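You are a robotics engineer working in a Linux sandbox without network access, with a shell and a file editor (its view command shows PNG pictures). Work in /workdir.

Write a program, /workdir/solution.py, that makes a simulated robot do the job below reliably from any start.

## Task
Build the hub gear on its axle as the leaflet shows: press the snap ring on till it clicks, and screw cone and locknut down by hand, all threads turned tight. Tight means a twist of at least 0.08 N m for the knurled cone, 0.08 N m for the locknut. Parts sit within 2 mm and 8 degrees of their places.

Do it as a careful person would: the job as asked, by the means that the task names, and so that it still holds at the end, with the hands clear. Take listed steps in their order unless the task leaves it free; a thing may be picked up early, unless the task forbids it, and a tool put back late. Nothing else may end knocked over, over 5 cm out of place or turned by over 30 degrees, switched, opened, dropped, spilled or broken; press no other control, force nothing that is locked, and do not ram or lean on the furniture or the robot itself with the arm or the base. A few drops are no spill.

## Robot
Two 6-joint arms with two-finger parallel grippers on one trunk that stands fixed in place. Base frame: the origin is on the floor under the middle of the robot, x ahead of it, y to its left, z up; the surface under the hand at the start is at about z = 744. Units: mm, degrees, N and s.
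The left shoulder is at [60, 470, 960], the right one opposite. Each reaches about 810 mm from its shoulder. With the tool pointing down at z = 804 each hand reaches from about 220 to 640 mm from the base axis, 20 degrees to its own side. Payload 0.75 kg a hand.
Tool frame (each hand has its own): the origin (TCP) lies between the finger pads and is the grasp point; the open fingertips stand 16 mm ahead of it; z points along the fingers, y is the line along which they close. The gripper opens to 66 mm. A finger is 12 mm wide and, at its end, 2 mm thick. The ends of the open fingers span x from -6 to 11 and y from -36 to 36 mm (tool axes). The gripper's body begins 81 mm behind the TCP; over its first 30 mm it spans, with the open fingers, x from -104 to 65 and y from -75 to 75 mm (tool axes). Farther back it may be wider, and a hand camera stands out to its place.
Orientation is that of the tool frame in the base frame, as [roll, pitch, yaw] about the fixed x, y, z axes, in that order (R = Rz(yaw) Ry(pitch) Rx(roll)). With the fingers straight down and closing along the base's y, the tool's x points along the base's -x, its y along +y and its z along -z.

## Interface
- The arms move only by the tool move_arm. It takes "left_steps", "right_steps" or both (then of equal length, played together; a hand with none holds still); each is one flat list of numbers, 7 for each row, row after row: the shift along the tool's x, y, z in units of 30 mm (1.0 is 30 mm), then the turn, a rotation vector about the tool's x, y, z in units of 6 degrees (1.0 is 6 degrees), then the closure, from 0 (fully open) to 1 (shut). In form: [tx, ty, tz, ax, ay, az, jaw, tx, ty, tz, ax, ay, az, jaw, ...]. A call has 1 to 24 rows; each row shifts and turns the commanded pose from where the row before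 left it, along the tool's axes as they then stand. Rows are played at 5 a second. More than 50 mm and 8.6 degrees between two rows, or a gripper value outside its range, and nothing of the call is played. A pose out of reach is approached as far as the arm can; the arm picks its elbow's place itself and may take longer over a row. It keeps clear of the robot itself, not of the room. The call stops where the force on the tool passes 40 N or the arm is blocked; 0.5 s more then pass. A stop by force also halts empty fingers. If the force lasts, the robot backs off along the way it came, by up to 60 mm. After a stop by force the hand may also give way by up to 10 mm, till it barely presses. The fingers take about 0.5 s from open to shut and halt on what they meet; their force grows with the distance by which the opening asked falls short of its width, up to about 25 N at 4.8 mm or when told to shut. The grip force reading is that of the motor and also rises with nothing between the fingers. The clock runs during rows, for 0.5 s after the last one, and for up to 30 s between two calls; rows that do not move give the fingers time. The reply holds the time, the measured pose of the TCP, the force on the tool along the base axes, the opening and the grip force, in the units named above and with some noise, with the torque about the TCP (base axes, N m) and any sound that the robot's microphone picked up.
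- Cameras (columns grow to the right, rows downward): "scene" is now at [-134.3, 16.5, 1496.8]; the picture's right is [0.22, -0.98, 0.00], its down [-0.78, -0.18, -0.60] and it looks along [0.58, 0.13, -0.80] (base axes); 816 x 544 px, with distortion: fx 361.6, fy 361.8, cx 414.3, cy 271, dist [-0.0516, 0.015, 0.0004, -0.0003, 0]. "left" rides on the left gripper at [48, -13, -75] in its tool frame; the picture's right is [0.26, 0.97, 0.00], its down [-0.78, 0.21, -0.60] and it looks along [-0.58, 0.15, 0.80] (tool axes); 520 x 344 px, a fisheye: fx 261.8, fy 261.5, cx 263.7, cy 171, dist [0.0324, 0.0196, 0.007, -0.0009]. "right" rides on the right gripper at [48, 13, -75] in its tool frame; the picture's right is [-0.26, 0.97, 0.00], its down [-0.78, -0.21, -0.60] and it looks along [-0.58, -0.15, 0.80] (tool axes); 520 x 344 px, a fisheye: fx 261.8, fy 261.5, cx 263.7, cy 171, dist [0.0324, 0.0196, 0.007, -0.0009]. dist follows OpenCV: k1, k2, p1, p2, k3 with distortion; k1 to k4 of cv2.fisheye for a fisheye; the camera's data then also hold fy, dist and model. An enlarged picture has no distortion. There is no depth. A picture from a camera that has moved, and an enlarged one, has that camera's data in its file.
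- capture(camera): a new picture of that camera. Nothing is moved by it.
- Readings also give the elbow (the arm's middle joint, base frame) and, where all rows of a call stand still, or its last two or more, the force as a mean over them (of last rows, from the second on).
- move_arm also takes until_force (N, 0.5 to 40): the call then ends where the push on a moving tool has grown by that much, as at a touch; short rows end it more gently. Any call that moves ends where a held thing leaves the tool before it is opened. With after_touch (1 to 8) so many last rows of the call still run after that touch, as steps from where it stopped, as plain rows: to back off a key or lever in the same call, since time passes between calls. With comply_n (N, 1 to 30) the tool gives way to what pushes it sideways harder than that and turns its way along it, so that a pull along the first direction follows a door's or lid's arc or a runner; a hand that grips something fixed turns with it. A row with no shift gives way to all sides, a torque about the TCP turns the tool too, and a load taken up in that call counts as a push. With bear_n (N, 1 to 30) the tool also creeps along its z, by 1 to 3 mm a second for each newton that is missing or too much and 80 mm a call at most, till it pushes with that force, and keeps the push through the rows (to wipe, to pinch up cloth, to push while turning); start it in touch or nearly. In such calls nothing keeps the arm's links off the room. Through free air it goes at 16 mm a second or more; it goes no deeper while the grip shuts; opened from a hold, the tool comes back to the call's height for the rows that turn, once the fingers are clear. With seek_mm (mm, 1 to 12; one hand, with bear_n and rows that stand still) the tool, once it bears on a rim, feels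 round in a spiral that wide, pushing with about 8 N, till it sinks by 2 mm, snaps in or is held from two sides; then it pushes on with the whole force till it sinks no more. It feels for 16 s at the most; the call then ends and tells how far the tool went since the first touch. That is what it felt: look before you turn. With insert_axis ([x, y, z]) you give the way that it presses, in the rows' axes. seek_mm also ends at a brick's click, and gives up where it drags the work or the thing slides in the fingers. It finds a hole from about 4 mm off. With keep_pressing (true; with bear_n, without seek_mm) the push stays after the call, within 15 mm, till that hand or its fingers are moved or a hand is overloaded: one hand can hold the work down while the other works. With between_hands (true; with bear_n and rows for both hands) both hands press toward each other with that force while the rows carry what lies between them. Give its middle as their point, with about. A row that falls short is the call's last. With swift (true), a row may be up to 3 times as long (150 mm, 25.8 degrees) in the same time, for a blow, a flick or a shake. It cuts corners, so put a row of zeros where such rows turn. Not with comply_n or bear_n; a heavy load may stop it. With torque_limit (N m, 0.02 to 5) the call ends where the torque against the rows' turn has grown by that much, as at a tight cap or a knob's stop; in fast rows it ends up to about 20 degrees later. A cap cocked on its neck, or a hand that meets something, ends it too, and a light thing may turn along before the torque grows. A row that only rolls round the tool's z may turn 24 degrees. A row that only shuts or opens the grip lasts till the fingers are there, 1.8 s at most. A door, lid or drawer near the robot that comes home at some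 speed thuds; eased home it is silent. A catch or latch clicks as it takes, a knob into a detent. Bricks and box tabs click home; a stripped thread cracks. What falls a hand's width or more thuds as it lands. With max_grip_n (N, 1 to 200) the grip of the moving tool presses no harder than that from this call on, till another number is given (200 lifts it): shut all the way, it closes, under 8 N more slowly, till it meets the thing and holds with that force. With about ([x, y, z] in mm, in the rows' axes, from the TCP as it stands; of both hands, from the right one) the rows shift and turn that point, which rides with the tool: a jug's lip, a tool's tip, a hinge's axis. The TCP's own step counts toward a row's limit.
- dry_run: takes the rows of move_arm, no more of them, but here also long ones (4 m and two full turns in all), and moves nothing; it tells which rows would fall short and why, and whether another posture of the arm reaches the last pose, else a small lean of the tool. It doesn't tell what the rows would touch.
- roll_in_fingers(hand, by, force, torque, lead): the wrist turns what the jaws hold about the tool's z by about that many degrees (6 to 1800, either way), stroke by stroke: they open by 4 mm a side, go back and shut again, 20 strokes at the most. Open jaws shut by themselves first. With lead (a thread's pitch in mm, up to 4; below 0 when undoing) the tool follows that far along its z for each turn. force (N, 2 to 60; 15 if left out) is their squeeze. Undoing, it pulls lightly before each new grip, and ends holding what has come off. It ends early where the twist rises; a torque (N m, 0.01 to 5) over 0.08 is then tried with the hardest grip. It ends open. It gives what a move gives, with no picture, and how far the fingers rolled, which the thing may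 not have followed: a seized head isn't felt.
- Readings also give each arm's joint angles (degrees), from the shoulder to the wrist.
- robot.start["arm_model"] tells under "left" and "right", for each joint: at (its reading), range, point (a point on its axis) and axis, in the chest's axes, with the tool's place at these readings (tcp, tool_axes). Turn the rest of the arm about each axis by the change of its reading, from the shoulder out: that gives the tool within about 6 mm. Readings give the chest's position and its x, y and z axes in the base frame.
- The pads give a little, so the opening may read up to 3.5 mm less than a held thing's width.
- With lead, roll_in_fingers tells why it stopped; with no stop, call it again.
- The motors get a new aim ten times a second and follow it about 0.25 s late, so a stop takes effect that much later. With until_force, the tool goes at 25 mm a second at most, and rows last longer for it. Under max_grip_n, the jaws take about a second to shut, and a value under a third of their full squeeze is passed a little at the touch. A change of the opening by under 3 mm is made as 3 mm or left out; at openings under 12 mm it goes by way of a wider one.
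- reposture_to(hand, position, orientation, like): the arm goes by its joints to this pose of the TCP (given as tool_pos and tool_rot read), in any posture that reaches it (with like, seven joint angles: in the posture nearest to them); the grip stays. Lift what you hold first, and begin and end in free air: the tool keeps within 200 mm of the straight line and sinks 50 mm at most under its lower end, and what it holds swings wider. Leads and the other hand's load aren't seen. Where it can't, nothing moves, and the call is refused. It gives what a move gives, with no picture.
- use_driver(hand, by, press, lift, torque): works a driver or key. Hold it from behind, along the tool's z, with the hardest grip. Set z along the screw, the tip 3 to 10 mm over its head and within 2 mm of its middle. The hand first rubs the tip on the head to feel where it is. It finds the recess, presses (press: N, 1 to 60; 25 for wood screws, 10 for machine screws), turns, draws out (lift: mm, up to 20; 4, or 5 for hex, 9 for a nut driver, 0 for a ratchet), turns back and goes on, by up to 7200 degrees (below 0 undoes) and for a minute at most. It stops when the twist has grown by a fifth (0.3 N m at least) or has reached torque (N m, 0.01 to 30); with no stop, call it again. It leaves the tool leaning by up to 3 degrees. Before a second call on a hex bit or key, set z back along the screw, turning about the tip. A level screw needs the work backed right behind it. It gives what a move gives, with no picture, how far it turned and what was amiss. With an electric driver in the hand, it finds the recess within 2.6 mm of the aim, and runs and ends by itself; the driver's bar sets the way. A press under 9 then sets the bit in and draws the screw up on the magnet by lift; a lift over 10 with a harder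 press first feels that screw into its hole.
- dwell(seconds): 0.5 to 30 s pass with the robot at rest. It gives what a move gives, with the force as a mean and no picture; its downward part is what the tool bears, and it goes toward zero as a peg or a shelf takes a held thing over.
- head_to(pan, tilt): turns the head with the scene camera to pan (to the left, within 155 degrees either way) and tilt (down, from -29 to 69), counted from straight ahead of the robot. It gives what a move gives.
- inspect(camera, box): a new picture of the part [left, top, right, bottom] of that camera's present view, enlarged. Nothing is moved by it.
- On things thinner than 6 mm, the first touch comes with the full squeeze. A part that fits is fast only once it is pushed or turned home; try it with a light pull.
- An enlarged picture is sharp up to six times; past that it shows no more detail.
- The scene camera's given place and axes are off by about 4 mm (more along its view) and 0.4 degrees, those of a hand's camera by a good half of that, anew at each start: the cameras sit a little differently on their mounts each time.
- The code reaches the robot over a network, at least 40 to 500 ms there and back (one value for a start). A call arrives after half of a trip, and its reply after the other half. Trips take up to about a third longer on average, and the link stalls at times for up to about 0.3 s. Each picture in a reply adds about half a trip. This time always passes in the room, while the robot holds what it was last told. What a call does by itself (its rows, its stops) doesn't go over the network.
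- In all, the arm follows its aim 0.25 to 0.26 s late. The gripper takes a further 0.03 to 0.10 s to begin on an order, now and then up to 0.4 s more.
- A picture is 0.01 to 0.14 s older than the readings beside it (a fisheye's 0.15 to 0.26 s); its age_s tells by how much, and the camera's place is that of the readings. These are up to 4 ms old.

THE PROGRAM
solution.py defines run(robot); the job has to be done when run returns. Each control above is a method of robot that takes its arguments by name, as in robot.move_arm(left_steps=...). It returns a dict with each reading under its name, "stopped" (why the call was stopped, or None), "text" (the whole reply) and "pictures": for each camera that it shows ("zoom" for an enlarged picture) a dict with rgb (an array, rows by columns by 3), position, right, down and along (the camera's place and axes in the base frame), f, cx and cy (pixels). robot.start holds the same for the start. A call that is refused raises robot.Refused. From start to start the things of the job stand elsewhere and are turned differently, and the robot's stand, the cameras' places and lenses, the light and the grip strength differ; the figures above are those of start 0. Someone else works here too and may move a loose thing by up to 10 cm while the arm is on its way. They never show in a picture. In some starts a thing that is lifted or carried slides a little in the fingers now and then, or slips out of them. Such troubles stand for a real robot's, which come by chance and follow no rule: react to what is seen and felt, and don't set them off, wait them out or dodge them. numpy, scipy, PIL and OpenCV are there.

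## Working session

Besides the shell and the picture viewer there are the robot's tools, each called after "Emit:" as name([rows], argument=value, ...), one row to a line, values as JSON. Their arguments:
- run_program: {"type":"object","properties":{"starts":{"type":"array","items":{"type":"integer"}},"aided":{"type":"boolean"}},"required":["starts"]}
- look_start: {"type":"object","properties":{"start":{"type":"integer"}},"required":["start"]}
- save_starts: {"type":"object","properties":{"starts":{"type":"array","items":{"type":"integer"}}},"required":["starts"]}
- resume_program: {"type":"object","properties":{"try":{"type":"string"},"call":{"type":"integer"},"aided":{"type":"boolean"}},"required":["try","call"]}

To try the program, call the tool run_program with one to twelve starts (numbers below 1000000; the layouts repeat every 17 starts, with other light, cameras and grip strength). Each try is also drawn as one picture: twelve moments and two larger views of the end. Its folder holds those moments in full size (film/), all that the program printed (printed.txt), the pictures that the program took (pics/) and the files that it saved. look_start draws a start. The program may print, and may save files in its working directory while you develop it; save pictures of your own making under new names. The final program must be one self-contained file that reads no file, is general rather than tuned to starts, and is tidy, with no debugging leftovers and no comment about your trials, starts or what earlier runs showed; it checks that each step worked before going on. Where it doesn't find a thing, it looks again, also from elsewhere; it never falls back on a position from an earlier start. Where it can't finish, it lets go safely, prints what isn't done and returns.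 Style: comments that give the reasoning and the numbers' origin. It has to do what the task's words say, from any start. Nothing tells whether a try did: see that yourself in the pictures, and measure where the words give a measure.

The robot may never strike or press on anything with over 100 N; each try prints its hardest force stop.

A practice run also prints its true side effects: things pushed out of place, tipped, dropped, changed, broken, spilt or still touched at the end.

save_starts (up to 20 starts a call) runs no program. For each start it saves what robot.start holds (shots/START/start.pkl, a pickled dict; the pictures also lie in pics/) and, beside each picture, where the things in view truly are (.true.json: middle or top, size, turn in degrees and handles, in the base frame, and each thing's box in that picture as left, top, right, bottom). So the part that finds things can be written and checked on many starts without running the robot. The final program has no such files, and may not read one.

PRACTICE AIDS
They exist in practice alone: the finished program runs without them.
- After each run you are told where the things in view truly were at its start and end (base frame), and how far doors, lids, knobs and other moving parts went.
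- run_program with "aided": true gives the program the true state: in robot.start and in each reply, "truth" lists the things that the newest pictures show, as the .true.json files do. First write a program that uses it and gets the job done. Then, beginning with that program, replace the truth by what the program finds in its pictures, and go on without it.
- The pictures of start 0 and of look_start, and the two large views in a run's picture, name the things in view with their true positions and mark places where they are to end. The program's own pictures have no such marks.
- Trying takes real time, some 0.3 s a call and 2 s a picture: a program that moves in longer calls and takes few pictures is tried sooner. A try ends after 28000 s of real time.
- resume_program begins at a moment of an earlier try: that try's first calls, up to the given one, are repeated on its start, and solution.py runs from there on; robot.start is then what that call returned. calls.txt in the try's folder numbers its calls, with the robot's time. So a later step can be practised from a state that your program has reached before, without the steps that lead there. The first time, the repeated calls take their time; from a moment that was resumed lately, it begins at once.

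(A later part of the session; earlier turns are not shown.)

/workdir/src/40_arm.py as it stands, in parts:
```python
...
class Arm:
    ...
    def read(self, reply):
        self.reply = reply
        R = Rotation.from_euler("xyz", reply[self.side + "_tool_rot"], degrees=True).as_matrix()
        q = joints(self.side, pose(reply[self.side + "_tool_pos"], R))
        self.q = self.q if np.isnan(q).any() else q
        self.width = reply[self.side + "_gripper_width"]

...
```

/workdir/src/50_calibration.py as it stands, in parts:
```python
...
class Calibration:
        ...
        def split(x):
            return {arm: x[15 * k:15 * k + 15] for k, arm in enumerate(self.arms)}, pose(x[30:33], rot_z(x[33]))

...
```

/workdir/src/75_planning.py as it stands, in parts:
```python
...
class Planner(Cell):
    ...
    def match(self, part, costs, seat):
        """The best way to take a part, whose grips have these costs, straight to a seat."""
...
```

Emit:
run_program(starts=[0,1,2,3,7])

```text
start 0: the program crashed; ended at 338 s after 271 calls; force stops 0; side effects: none; picture: runs/029_start0/film.png
truly, at the start (base frame, mm): ball cage middle [253.0, 239.0, 747.0], turned -91.0 degrees; ball cage middle [238.0, 179.0, 747.0], turned -112.0 degrees; planet carrier middle [360.0, 188.0, 753.0], turned -90.0 degrees; planet pin middle [277.0, -48.0, 754.0], turned -105.0 degrees; planet gear middle [222.0, 102.0, 753.0], turned -90.0 degrees; planet pin middle [360.0, -78.0, 754.0], turned -37.0 degrees; planet gear middle [238.0, 68.0, 749.0], turned -84.0 degrees; planet pin middle [361.0, 133.0, 754.0], turned 157.0 degrees; planet gear middle [236.0, -52.0, 749.0], turned -104.0 degrees; gear ring middle [452.0, 230.0, 755.0], turned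 -98.0 degrees; pawl middle [327.0, 36.0, 750.0], turned 143.0 degrees; pawl middle [331.0, -78.0, 750.0], turned -73.0 degrees; bronze clutch middle [286.0, 95.0, 752.0], turned -105.0 degrees; ball ring middle [477.0, 79.0, 753.0], turned -89.0 degrees; sprocket driver middle [369.0, -22.0, 755.0], turned -86.0 degrees; dust ring middle [442.0, -95.0, 753.0], turned -90.0 degrees
truly, at the end (base frame, mm): ball cage middle [253.0, 239.0, 747.0], turned -91.0 degrees; ball cage middle [382.0, 70.0, 776.0], turned 54.0 degrees; planet carrier middle [382.0, 70.0, 784.0], turned 151.0 degrees; planet pin middle [373.0, 85.0, 792.0], turned -99.0 degrees; planet gear middle [222.0, 102.0, 753.0], turned -90.0 degrees; planet pin middle [248.0, -60.0, 747.0], turned 148.0 degrees; planet gear middle [238.0, 68.0, 749.0], turned -84.0 degrees; planet pin middle [361.0, 133.0, 754.0], turned 157.0 degrees; planet gear middle [236.0, -52.0, 749.0], turned -104.0 degrees; gear ring middle [452.0, 230.0, 755.0], turned -98.0 degrees; pawl middle [327.0, 36.0, 750.0], turned 143.0 degrees; pawl middle [331.0, -78.0, 750.0], turned -73.0 degrees; bronze clutch middle [286.0, 95.0, 752.0], turned -105.0 degrees; ball ring middle [477.0, 79.0, 753.0], turned -89.0 degrees; sprocket driver middle [369.0, -22.0, 755.0], turned -86.0 degrees; dust ring middle [442.0, -95.0, 753.0], turned -90.0 degrees
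t pin does not go into its place. Looking at the bench again.
STOPPED stopped in row 24 (right hand): the held thing left the tool; the commanded pose is now the measured one time_s: 338.0
left_tool_pos: [297.3, 434.3, 1010.9]
left_tool_rot: [179.2, -0.4, 177.0]
left_ft_force: [0.0, 0.2, 0.4]
left_torque: [0.01, 0.04, 0.02]
left_gripper_width: 13.9
left_finger_force: 0.1
left_joint angles: [9.2, -21.4, 0.0, 121.1, -0.8, 80.9, 6.3]
left_elbow: [7.0, 479.1, 1261.1]
right_t
Traceback (most recent call last):
  File "solution.py", line 1801, in build
    self.fill(kind, free)
    ~~~~~~~~~^^^^^^^^^^^^
  File "solution.py", line 1774, in fill
    self.put(self.pick(self.choose(parts, seats)))
    ~~~~~~~~^^^^^^^^^^^^^^^^^^^^^^^^^^^^^^^^^^^^^^
  File "solution.py", line 1675, in put
    T = self.insert(plan)
  File "solution.py", line 1664, in insert
    raise Trouble(f"the {plan.part.kind.name} does not go into its place")
<run_path>.Trouble: the planet pin does not go into its place

During handling of the above exception, another exception occurred:

Traceback (most recent call last):
  File "solution.py", line 1815, in run
    job.build(kind, seats)
    ~~~~~~~~~^^^^^^^^^^^^^
  File "solution.py", line 1805, in build
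    self.recover()
    ~~~~~~~~~~~~^^
  File "solution.py", line 1789, in recover
    self.lay_down(arm)
    ~~~~~~~~~~~~~^^^^^
  File "solution.py", line 1784, in lay_down
    self.put(plan)
    ~~~~~~~~^^^^^^
  File "solution.py", line 1675, in put
    T = self.insert(plan)
  File "solution.py", line 1651, in insert
    self.travel(arm, shifted(self.aim(plan), (seat.mouth + RUN_UP) * UP + away))
    ~~~~~~~~~~~^^^^^^^^^^^^^^^^^^^^^^^^^^^^^^^^^^^^^^^^^^^^^^^^^^^^^^^^^^^^^^^^^
  File "solution.py", line 1326, in travel
    arm.go(path + across + down, opening, rest)
    ~~~~~~^^^^^^^^^^^^^^^^^^^^^^^^^^^^^^^^^^^^^
  File "solution.py", line 802, in go
    self.send([self.lead(q) for q in path], opening, rest)
    ~~~~~~~~~^^^^^^^^^^^^^^^^^^^^^^^^^^^^^^^^^^^^^^^^^^^^^
  File "solution.py", line 769, in send
    raise Trouble(f"the {self.side} arm was stopped: {self.reply['stopped']}")
<run_path>.Trouble: the right arm was stopped: stopped in row 24 (right hand): the held thing left the tool; the commanded pose is now the measured one

start 1: the program crashed; ended at 1402 s after 652 calls; force stops 0; side effects: none; picture: runs/029_start1/film.png
truly, at the start (base frame, mm): ball cage middle [335.0, 138.0, 753.0], turned -87.0 degrees; ball cage middle [335.0, 75.0, 753.0], turned -90.0 degrees; planet carrier middle [410.0, 88.0, 753.0], turned -90.0 degrees; planet gear middle [304.0, 32.0, 749.0], turned -57.0 degrees; planet pin middle [309.0, -132.0, 754.0], turned -1.0 degrees; planet gear middle [322.0, -64.0, 749.0], turned -83.0 degrees; planet pin middle [359.0, -75.0, 754.0], turned 149.0 degrees; planet gear middle [286.0, -57.0, 749.0], turned -100.0 degrees; gear ring middle [533.0, 96.0, 755.0], turned -89.0 degrees; pawl middle [286.0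, -166.0, 750.0], turned -98.0 degrees; pawl middle [430.0, -207.0, 750.0], turned -100.0 degrees; bronze clutch middle [374.0, 15.0, 750.0], turned -105.0 degrees; ball ring middle [526.0, 16.0, 753.0], turned 100.0 degrees; sprocket driver middle [426.0, -158.0, 755.0], turned -89.0 degrees; dust ring middle [492.0, -195.0, 753.0], turned -90.0 degrees; three-lug sprocket middle [538.0, -100.0, 755.0], turned -90.0 degrees
truly, at the end (base frame, mm): ball cage middle [335.0, 138.0, 753.0], turned -87.0 degrees; ball cage middle [432.0, -30.0, 776.0], turned -118.0 degrees; planet carrier middle [432.0, -30.0, 784.0], turned 149.0 degrees; planet gear middle [304.0, 32.0, 749.0], turned -57.0 degrees; planet pin middle [423.0, -44.0, 792.0], turned -96.0 degrees; planet gear middle [423.0, -44.0, 794.0], turned -69.0 degrees; planet pin middle [424.0, -15.0, 792.0], turned 86.0 degrees; planet gear middle [425.0, -15.0, 794.0], turned -116.0 degrees; gear ring middle [533.0, 96.0, 755.0], turned -89.0 degrees; pawl middle [286.0, -166.0, 750.0], turned -98.0 degrees; pawl middle [430.0, -207.0, 750.0], turned -100.0 degrees; bronze clutch middle [374.0, 15.0, 750.0], turned -105.0 degrees; ball ring middle [526.0, 16.0, 753.0], turned 100.0 degrees; sprocket driver middle [426.0, -158.0, 755.0], turned -89.0 degrees; dust ring middle [492.0, -195.0, 753.0], turned -90.0 degrees; three-lug sprocket middle [538.0, -100.0, 755.0], turned -90.0 degrees

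   found three-lug sprocket 1.18 [112.33 -70.69   0.33] -91 1
   found gear ring 1.16 [ 98.9  124.44  -0.52] 90 1
   found locknut 1.14 [-93.32 -72.07   2.31] 26 15
   found sprocket driver 1.10 [  -7.03 -127.09   -0.32] 30 0
   found pawl 1.10 [  -2.79 -175.72   -0.03] -101 1
   found pawl 1.09 [-145.16 -135.9    -0.02] -100 0
   found ball ring 1.08 [91.66 46.01 -0.33] 0 1
   found ball cage 1.02 [-96.74 166.83   5.9 ] 19 1
   found bronze clutch 1.01 [-58.33  44.98  -0.06] 73 0
   missing ['planet gear']
Trouble: no planet gear is to be seen. Looking at the bench again.
   found knurled cone 1.32 [-68.12 -94.65   0.03] 0 0
   found snap ring 1.25 [ -95.84 -159.53    9.59] 0 1
   found dust ring 1.18 [  58.31 -163.66    7.75] 0 1
   found three-lug sprocket 1.18 [112.34 -70.67   0.33] -91 1
   found gear ring 1.16 [ 98.9  124.45  -0.53] 90 1
   found locknut 1.14 [-93.31 -72.07   2.29] 26 15
   found pawl 1.11 [  -2.78 -175.71   -0.03] -102 1
   found sprocket driver 1.11 [  -7.03 -127.08   -0.34] 30 1
   found pawl 1.09 [-145.15 -135.89   -0.01] -100 0
   found ball ring 1.08 [91.66 46.01 -0.33] 0 1
   found ball cage 1.02 [-96.75 166.81   5.9 ] 19 1
   found bronze clutch 1.02 [-58.33  44.97  -0.07] 73 0
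   missing ['planet gear']
Trouble: no planet gear is to be seen. Looking at the bench again.
   found knurled cone 1.32 [-68.12 -94.67   0.03] 0 0
   found snap ring 1.25 [ -95.82 -159.54    9.59] 0 1
   found dust ring 1.19 [  58.33 -163.67    7.75] 0 1
   found three-lug sprocket 1.18 [112.35 -70.67   0.33] -91 1
   found gear ring 1.16 [ 98.89 124.47  -0.53] 90 1
   found locknut 1.14 [-93.29 -72.09   2.29] 26 15
   found pawl 1.11 [  -2.75 -175.73   -0.03] -102 1
   found sprocket driver 1.11 [  -7.01 -127.09   -0.33] 30 0
   found pawl 1.09 [-145.15 -135.91   -0.01] -100 0
   found ball ring 1.08 [91.65 46.01 -0.33] 0 1
   found ball cage 1.02 [-96.77 166.8    5.91] 19 1
   found bronze clutch 1.01 [-58.34  44.97  -0.06] 73 0
   missing ['planet gear']
Traceback (most recent call last):
  File "solution.py", line 1815, in run
    job.build(kind, seats)
    ~~~~~~~~~^^^^^^^^^^^^^
  File "solution.py", line 1806, in build
    raise Trouble(f"the {kind.name} could not be fitted")
<run_path>.Trouble: the planet gear could not be fitted

start 2: the program crashed; ended at 1954 s after 928 calls; force stops 0; side effects: none; picture: runs/029_start2/film.png
truly, at the start (base frame, mm): ball cage middle [362.0, 82.0, 750.0], turned -82.0 degrees; ball cage middle [385.0, 25.0, 753.0], turned -90.0 degrees; planet carrier middle [460.0, 38.0, 753.0], turned -90.0 degrees; planet pin middle [402.0, -127.0, 754.0], turned -14.0 degrees; planet gear middle [332.0, -55.0, 751.0], turned -113.0 degrees; planet pin middle [426.0, -94.0, 754.0], turned -158.0 degrees; planet gear middle [322.0, -98.0, 753.0], turned -90.0 degrees; planet pin middle [479.0, -157.0, 754.0], turned 69.0 degrees; planet gear middle [328.0, -238.0, 749.0], turned -94.0 degrees; gear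 ring middle [561.0, 106.0, 755.0], turned 176.0 degrees; pawl middle [449.0, -155.0, 750.0], turned 59.0 degrees; bronze clutch middle [385.0, -38.0, 754.0], turned -90.0 degrees; ball ring middle [548.0, -44.0, 753.0], turned -87.0 degrees; sprocket driver middle [442.0, -216.0, 755.0], turned -90.0 degrees; dust ring middle [542.0, -245.0, 753.0], turned -90.0 degrees; three-lug sprocket middle [588.0, -150.0, 755.0], turned -90.0 degrees
truly, at the end (base frame, mm): ball cage middle [482.0, -80.0, 776.0], turned -66.0 degrees; ball cage middle [385.0, 25.0, 753.0], turned -90.0 degrees; planet carrier middle [482.0, -80.0, 784.0], turned 152.0 degrees; planet pin middle [473.0, -66.0, 792.0], turned -165.0 degrees; planet gear middle [332.0, -55.0, 751.0], turned -113.0 degrees; planet pin middle [474.0, -95.0, 792.0], turned -118.0 degrees; planet gear middle [465.0, -81.0, 794.0], turned 100.0 degrees; planet pin middle [499.0, -79.0, 792.0], turned -170.0 degrees; planet gear middle [328.0, -238.0, 749.0], turned -94.0 degrees; gear ring middle [561.0, 106.0, 755.0], turned 176.0 degrees; pawl middle [516.0, -181.0, 750.0], turned 172.0 degrees; pawl middle [449.0, -155.0, 750.0], turned 59.0 degrees; bronze clutch middle [385.0, -38.0, 754.0], turned -90.0 degrees; ball ring middle [548.0, -44.0, 753.0], turned -87.0 degrees; sprocket driver middle [442.0, -216.0, 755.0], turned -90.0 degrees; dust ring middle [542.0, -245.0, 753.0], turned -90.0 degrees
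8] 0 1
   found pawl 1.19 [  32.51 -100.74   -0.02] 172 0
   found locknut 1.18 [-138.1   -84.14    0.  ] 41 0
   found three-lug sprocket 1.17 [113.56 -71.56   0.32] -90 1
   found gear ring 1.16 [ 77.84 184.37  -0.48] 176 1
   found pawl 1.12 [-34.18 -75.18  -0.02] 60 1
   found sprocket driver 1.11 [ -40.34 -135.88   -0.25] 30 0
   found ball ring 1.08 [64.88 35.74 -0.26] 0 1
   found bronze clutch 1.02 [-96.91  41.86   3.93] 2 0
   found ball cage 0.99 [-97.28 104.45   5.91] 18 1
   missing ['planet gear']
Trouble: no planet gear is to be seen. Looking at the bench again.
   found knurled cone 1.31 [-114.3   -39.07    0.04] 0 0
   found snap ring 1.24 [ -95.78 -159.72    9.58] 0 0
   found dust ring 1.20 [  58.62 -164.23    7.78] 0 1
   found pawl 1.19 [  32.48 -100.74   -0.02] 172 0
   found locknut 1.17 [-138.06  -84.16    0.  ] 41 0
   found three-lug sprocket 1.17 [113.48 -71.55   0.32] -90 1
   found gear ring 1.16 [ 77.74 184.37  -0.47] 176 1
   found pawl 1.12 [-34.35 -75.29  -0.02] 60 1
   found sprocket driver 1.11 [ -40.36 -135.9    -0.22] 30 0
   found ball ring 1.08 [64.83 35.73 -0.26] 0 1
   found bronze clutch 1.02 [-96.92  41.86   3.93] 2 0
   found ball cage 0.99 [-97.29 104.45   5.9 ] 18 1
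   missing ['planet gear']
Trouble: no planet gear is to be seen. Looking at the bench again.
   found knurled cone 1.31 [-114.25  -39.09    0.03] 0 0
   found snap ring 1.25 [ -95.73 -159.72    9.59] 0 0
   found dust ring 1.20 [  58.65 -164.19    7.78] 0 1
   found pawl 1.19 [  32.51 -100.72   -0.02] 172 0
   found locknut 1.18 [-138.02  -84.17    0.  ] 41 0
   found three-lug sprocket 1.17 [113.47 -71.5    0.32] -90 1
   found gear ring 1.15 [ 77.67 184.36  -0.47] 176 1
   found pawl 1.12 [-34.16 -75.19  -0.02] 60 1
   found sprocket driver 1.11 [ -40.28 -135.9    -0.26] 30 0
   found ball ring 1.08 [64.8  35.75 -0.27] 0 1
   found bronze clutch 1.02 [-96.9   41.84   3.92] 2 0
   found ball cage 0.99 [-97.29 104.42   5.91] 17 1
   missing ['planet gear']
Traceback (most recent call last):
  File "solution.py", line 1815, in run
    job.build(kind, seats)
    ~~~~~~~~~^^^^^^^^^^^^^
  File "solution.py", line 1806, in build
    raise Trouble(f"the {kind.name} could not be fitted")
<run_path>.Trouble: the planet gear could not be fitted

start 3: the program crashed; ended at 1340 s after 936 calls; force stops 0; side effects: none; picture: runs/029_start3/film.png
truly, at the start (base frame, mm): ball cage middle [435.0, 38.0, 753.0], turned -90.0 degrees; ball cage middle [435.0, -25.0, 753.0], turned -90.0 degrees; planet carrier middle [510.0, -12.0, 753.0], turned -90.0 degrees; planet gear middle [381.0, -60.0, 749.0], turned -104.0 degrees; planet gear middle [405.0, -120.0, 749.0], turned -87.0 degrees; planet pin middle [513.0, -278.0, 754.0], turned 53.0 degrees; planet gear middle [377.0, -186.0, 751.0], turned -97.0 degrees; gear ring middle [617.0, 31.0, 755.0], turned -104.0 degrees; pawl middle [384.0, -280.0, 750.0], turned 45.0 degrees; bronze clutch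 middle [450.0, -74.0, 750.0], turned -101.0 degrees; ball ring middle [638.0, -114.0, 753.0], turned -115.0 degrees; sprocket driver middle [511.0, -221.0, 755.0], turned -54.0 degrees; dust ring middle [592.0, -295.0, 753.0], turned -90.0 degrees; three-lug sprocket middle [638.0, -200.0, 755.0], turned -90.0 degrees; snap ring middle [435.0, -290.0, 755.0], turned -90.0 degrees; knurled cone middle [458.0, -138.0, 748.0], turned -108.0 degrees
truly, at the end (base frame, mm): ball cage middle [435.0, 38.0, 753.0], turned -90.0 degrees; ball cage middle [532.0, -130.0, 776.0], turned -60.0 degrees; planet carrier middle [532.0, -130.0, 784.0], turned 18.0 degrees; planet pin middle [521.0, -143.0, 792.0], turned 6.0 degrees; planet gear middle [521.0, -142.0, 794.0], turned 5.0 degrees; planet pin middle [527.0, -114.0, 792.0], turned 160.0 degrees; planet gear middle [548.0, -134.0, 794.0], turned -87.0 degrees; planet pin middle [548.0, -134.0, 792.0], turned -110.0 degrees; planet gear middle [377.0, -186.0, 751.0], turned -97.0 degrees; gear ring middle [617.0, 31.0, 755.0], turned -104.0 degrees; pawl middle [559.0, -74.0, 750.0], turned -154.0 degrees; pawl middle [384.0, -280.0, 750.0], turned 45.0 degrees; bronze clutch middle [450.0, -74.0, 750.0], turned -101.0 degrees; ball ring middle [638.0, -114.0, 753.0], turned -115.0 degrees; sprocket driver middle [511.0, -221.0, 755.0], turned -54.0 degrees; dust ring middle [592.0, -295.0, 753.0], turned -90.0 degrees
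64.41    7.83] 0 1
   found locknut 1.19 [ -76.53 -100.07   -0.  ] 33 0
   found gear ring 1.16 [ 84.43 159.95  -0.3 ] 75 0
   found three-lug sprocket 1.16 [114.53 -72.35   0.29] -91 1
   found pawl 1.14 [26.26 55.92 -0.02] -154 0
   found pawl 1.09 [-147.89 -149.26   -0.02] 45 1
   found sprocket driver 1.07 [-21.96 -90.53  -0.14] 65 0
   found bronze clutch 1.07 [-83.91  56.25   1.77] 79 1
   found ball ring 1.06 [104.53  15.58  -0.16] 0 0
   found ball cage 1.01 [-97.31 167.31   5.9 ] 17 1
   missing ['planet gear']
Trouble: no planet gear is to be seen. Looking at the bench again.
   found knurled cone 1.30 [-73.79  -8.16   0.06] 0 0
   found snap ring 1.25 [ -95.96 -159.84    9.61] 0 0
   found dust ring 1.22 [  58.82 -164.42    7.83] 0 1
   found locknut 1.19 [ -76.51 -100.11   -0.  ] 33 0
   found gear ring 1.16 [ 84.43 159.95  -0.3 ] 75 0
   found three-lug sprocket 1.16 [114.55 -72.35   0.29] -91 1
   found pawl 1.14 [26.28 55.94 -0.02] -154 0
   found pawl 1.09 [-147.86 -149.29   -0.02] 45 1
   found sprocket driver 1.07 [-21.96 -90.54  -0.14] 65 0
   found bronze clutch 1.07 [-84.05  56.16   1.77] 79 1
   found ball ring 1.06 [104.53  15.58  -0.15] 0 0
   found ball cage 1.01 [-97.32 167.3    5.9 ] 17 1
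   missing ['planet gear']
Trouble: no planet gear is to be seen. Looking at the bench again.
   found knurled cone 1.30 [-73.74  -8.16   0.05] 0 0
   found snap ring 1.25 [ -95.97 -159.79    9.6 ] 0 0
   found dust ring 1.22 [  58.79 -164.4     7.83] 0 1
   found locknut 1.18 [ -76.64 -100.15    0.  ] 33 0
   found gear ring 1.16 [ 84.43 159.93  -0.3 ] 75 0
   found three-lug sprocket 1.16 [114.52 -72.35   0.29] -91 1
   found pawl 1.14 [26.27 55.92 -0.02] -154 0
   found pawl 1.09 [-147.89 -149.24   -0.02] 45 1
   found sprocket driver 1.07 [-21.97 -90.52  -0.15] 65 0
   found ball ring 1.06 [104.51  15.57  -0.15] 0 0
   found bronze clutch 1.05 [-82.42  56.2   -0.04] 76 0
   found ball cage 1.01 [-97.29 167.31   5.9 ] 17 1
   missing ['planet gear']
Traceback (most recent call last):
  File "solution.py", line 1815, in run
    job.build(kind, seats)
    ~~~~~~~~~^^^^^^^^^^^^^
  File "solution.py", line 1806, in build
    raise Trouble(f"the {kind.name} could not be fitted")
<run_path>.Trouble: the planet gear could not be fitted

start 7: the program crashed; ended at 3435 s after 2761 calls; force stops 0; side effects: none; picture: runs/029_start7/film.png
truly, at the start (base frame, mm): ball cage middle [385.0, 138.0, 753.0], turned -90.0 degrees; ball cage middle [385.0, 75.0, 753.0], turned -90.0 degrees; planet carrier middle [460.0, 88.0, 753.0], turned -90.0 degrees; planet gear middle [342.0, 50.0, 749.0], turned -68.0 degrees; planet gear middle [418.0, 18.0, 749.0], turned -90.0 degrees; planet gear middle [326.0, -34.0, 749.0], turned -85.0 degrees; gear ring middle [555.0, 123.0, 755.0], turned -95.0 degrees; pawl middle [339.0, -179.0, 750.0], turned 70.0 degrees; pawl middle [535.0, -82.0, 750.0], turned 155.0 degrees; bronze clutch middle [365.0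, -4.0, 750.0], turned -106.0 degrees; ball ring middle [595.0, 17.0, 753.0], turned -113.0 degrees; sprocket driver middle [457.0, -177.0, 755.0], turned -87.0 degrees; dust ring middle [542.0, -195.0, 753.0], turned -90.0 degrees; three-lug sprocket middle [588.0, -100.0, 755.0], turned -90.0 degrees; snap ring middle [385.0, -190.0, 755.0], turned -90.0 degrees; knurled cone middle [452.0, -121.0, 748.0], turned -81.0 degrees
truly, at the end (base frame, mm): ball cage middle [482.0, -30.0, 825.0], turned -30.0 degrees; ball cage middle [482.0, -30.0, 776.0], turned -110.0 degrees; planet carrier middle [482.0, -30.0, 784.0], turned 171.0 degrees; planet gear middle [469.0, -20.0, 794.0], turned -96.0 degrees; planet pin middle [473.0, -88.0, 747.0], turned -135.0 degrees; planet gear middle [497.0, -24.0, 794.0], turned -99.0 degrees; planet gear middle [480.0, -46.0, 794.0], turned -63.0 degrees; gear ring middle [482.0, -29.0, 800.0], turned -84.0 degrees; pawl middle [499.0, -27.0, 812.0], turned -85.0 degrees; bronze clutch middle [482.0, -30.0, 812.0], turned -92.0 degrees; ball ring middle [482.0, -30.0, 815.0], turned -140.0 degrees; sprocket driver middle [482.0, -30.0, 831.0], turned 31.0 degrees; dust ring middle [483.0, -30.0, 833.0], turned -125.0 degrees; three-lug sprocket middle [588.0, -100.0, 755.0], turned -90.0 degrees; snap ring middle [385.0, -190.0, 755.0], turned -90.0 degrees; knurled cone middle [452.0, -121.0, 748.0], turned -81.0 degrees
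47 0
   found three-lug sprocket 1.17 [113.04 -70.61   0.28] -89 1
   missing []
  choose three-lug sprocket direct inf pick inf seat 3.4
Trouble: no hand can take the three-lug sprocket to its place. Looking at the bench again.
   found knurled cone 1.32 [-29.88 -90.45  -0.  ] 0 0
   found snap ring 1.25 [ -95.62 -159.34    9.56] 0 1
   found locknut 1.19 [-74.32 -95.3    0.01] 47 0
   found three-lug sprocket 1.17 [113.04 -70.61   0.28] -89 1
   missing []
  choose three-lug sprocket direct inf pick inf seat 3.4
Trouble: no hand can take the three-lug sprocket to its place. Looking at the bench again.
   found knurled cone 1.32 [-29.89 -90.46   0.  ] 0 0
   found snap ring 1.25 [ -95.64 -159.34    9.56] 0 1
   found locknut 1.19 [-74.33 -95.3    0.02] 47 0
   found three-lug sprocket 1.17 [113.04 -70.62   0.28] -89 1
   missing []
  choose three-lug sprocket direct inf pick inf seat 3.4
Trouble: no hand can take the three-lug sprocket to its place. Looking at the bench again.
   found knurled cone 1.32 [-29.89 -90.45   0.  ] 0 0
   found snap ring 1.25 [ -95.65 -159.34    9.56] 0 1
   found locknut 1.18 [-74.33 -95.3    0.01] 47 0
   found three-lug sprocket 1.17 [113.05 -70.63   0.28] -89 1
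   missing []
  choose three-lug sprocket direct inf pick inf seat 3.4
Trouble: no hand can take the three-lug sprocket to its place. Looking at the bench again.
   found knurled cone 1.32 [-29.87 -90.45   0.  ] 0 0
   found snap ring 1.25 [ -95.62 -159.34    9.56] 0 1
   found locknut 1.18 [-74.31 -95.29   0.01] 47 0
   found three-lug sprocket 1.17 [113.05 -70.61   0.28] -89 1
   missing []
  choose three-lug sprocket direct inf pick inf seat 3.4
Trouble: no hand can take the three-lug sprocket to its place. Looking at the bench again.
   found knurled cone 1.32 [-29.88 -90.44   0.  ] 0 0
   found snap ring 1.25 [ -95.63 -159.33    9.56] 0 1
   found locknut 1.18 [-74.32 -95.29   0.02] 47 0
   found three-lug sprocket 1.17 [113.02 -70.61   0.28] -89 1
   missing []
Traceback (most recent call last):
  File "solution.py", line 1815, in run
    job.build(kind, seats)
    ~~~~~~~~~^^^^^^^^^^^^^
  File "solution.py", line 1806, in build
    raise Trouble(f"the {kind.name} could not be fitted")
<run_path>.Trouble: the three-lug sprocket could not be fitted
```

```bash
cd /workdir; cat > dev/sumry.py <<'E'
import sys,glob,re
# compact per-part summary of runs
for d in sorted(glob.glob(f'/workdir/runs/{sys.argv[1]}_start*')):
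    L=open(d+'/printed.txt').read().split('\n'); out=[]; cur=None
    for l in L:
        if m:=re.match(r'  pick (.*) (left|right) cost (\S+) b (\d+) tilt (\S+)',l): cur=[m[1].split()[-1] if 'ring' not in m[1] and 'gear' not in m[1] else m[1].replace(' ',''),m[2][0],0,'']; out.append(cur)
        elif 'attempt' in l and cur: cur[2]+=1
        elif (m:=re.match(r'    check .* score (\S+) \[\s*\S+\s+\S+\s+(\S+)',l)) and cur: cur[3]=f'({m[1][1:]},{float(m[2]):.1f})'
        elif re.match(r'Trouble|NOT SEATED|  turn|\w*Error|<run_path>|Not done|Done',l): out.append('<'+l.replace('Trouble: ','').replace('. Looking at the bench again.','').replace('; the commanded pose is now the measured one','').strip()[:110]+'>')
    print(d.split('/')[-1],' '.join(o if isinstance(o,str) else f'{o[0]}:{o[1]}{o[2]}'+(o[3] if len(sys.argv)>2 else '') for o in out))
E
python3 dev/sumry.py 029 v
```

```text
029_start0 cage:l1(.84,-0.2) carrier:l1(.83,-1.5) pin:l2(.79,0.6) pin:r12 <the planet pin does not go into its place> <<run_path>.the planet pin does not go into its place> <<run_path>.the right arm was stopped: stopped in row 24 (right hand): the held thing left the tool>
029_start1 cage:r1(.81,-0.4) carrier:l1(.92,-0.9) pin:r2(.79,0.8) pin:l3(.85,0.4) <turn planet carrier right by -118 tilt 8 cost 1.1> pin:r1(.70,0.7) planetgear:l2(.10,2.9) <NOT SEATED planet gear None> planetgear:r1(.78,1.7) <the planet gear is not where it was> <the planet gear is not where it was> <no planet gear is to be seen> <no planet gear is to be seen> <no planet gear is to be seen> <the planet gear is not where it was> <no planet gear is to be seen> <no planet gear is to be seen> <no planet gear is to be seen> <no planet gear is to be seen> <<run_path>.the planet gear could not be fitted>
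029_start2 cage:r2(.81,-0.9) carrier:r6(.90,-0.4) pin:r2(.20,0.1) <NOT SEATED planet pin None> pin:r3(.19,1.2) <NOT SEATED planet pin None> <turn planet carrier right by -116 tilt 8 cost 1.1> pin:r3(.73,1.1) <the planet gear is not where it was> planetgear:r11(.10,-0.2) <NOT SEATED planet gear None> <no planet gear is to be seen> <no planet gear is to be seen> <no planet gear is to be seen> <no planet gear is to be seen> <no planet gear is to be seen> <no planet gear is to be seen> <no planet gear is to be seen> <no planet gear is to be seen> <no planet gear is to be seen> <no planet gear is to be seen> <<run_path>.the planet gear could not be fitted>
029_start3 cage:r1(.80,-0.9) carrier:r1(.92,-0.7) pin:r1(.79,0.7) pin:r13 <the planet pin does not go into its place> <turn planet carrier right by 125 tilt 14 cost 1.3> pin:r1(.76,1.1) pin:r13 <the planet pin does not go into its place> pin:r5(.13,0.0) <NOT SEATED planet pin None> planetgear:r1(.80,1.7) planetgear:r1(.07,5.0) <NOT SEATED planet gear None> <no planet gear is to be seen> <no planet gear is to be seen> <no planet gear is to be seen> <no planet gear is to be seen> <no planet gear is to be seen> <no planet gear is to be seen> <no planet gear is to be seen> <no planet gear is to be seen> <no planet gear is to be seen> <no planet gear is to be seen> <<run_path>.the planet gear could not be fitted>
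029_start7 cage:r3(.32,-1.3) <NOT SEATED ball cage None> carrier:l1(.91,-0.8) pin:r13 <the planet pin does not go into its place> pin:r13 <the planet pin does not go into its place> pin:r10(.79,0.6) pin:l1(.87,0.6) <turn planet carrier right by -120 tilt 20 cost 2.1> pin:l1 pin:r13 <the planet pin does not go into its place> pin:r13 <the planet pin does not go into its place> pin:r13 <the planet pin does not go into its place> pin:r13 <the planet pin does not go into its place> pin:r11(.16,7.7) <NOT SEATED planet pin None> planetgear:r2(.83,0.6) planetgear:l3(.16,1.5) <NOT SEATED planet gear None> planetgear:r13 <the planet gear does not go into its place> planetgear:r13 <the planet gear does not go into its place> planetgear:r13 <the planet gear does not go into its place> planetgear:r1(.07,-0.8) <NOT SEATED planet gear None> gearring:l2(.82,-0.5) pawl:r3(.77,0.8) pawl:r13 <the pawl does not go into its place> pawl:r2(.35,1.8) <NOT SEATED pawl None> clutch:r4(.69,0.1) ballring:l2(.71,0.1) <no grip on the ball cage is settled on> cage:l8(.11,0.4) <NOT SEATED ball cage None> driver:r1(.77,0.6) dustring:r1(.87,-0.4) <no hand can take the three-lug sprocket to its place> <no hand can take the three-lug sprocket to its place> <no hand can take the three-lug sprocket to its place> <no hand can take the three-lug sprocket to its place> <no hand can take the three-lug sprocket to its place> <no hand can take the three-lug sprocket to its place> <no hand can take the three-lug sprocket to its place> <no hand can take the three-lug sprocket to its place> <<run_path>.the three-lug sprocket could not be fitted>
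```

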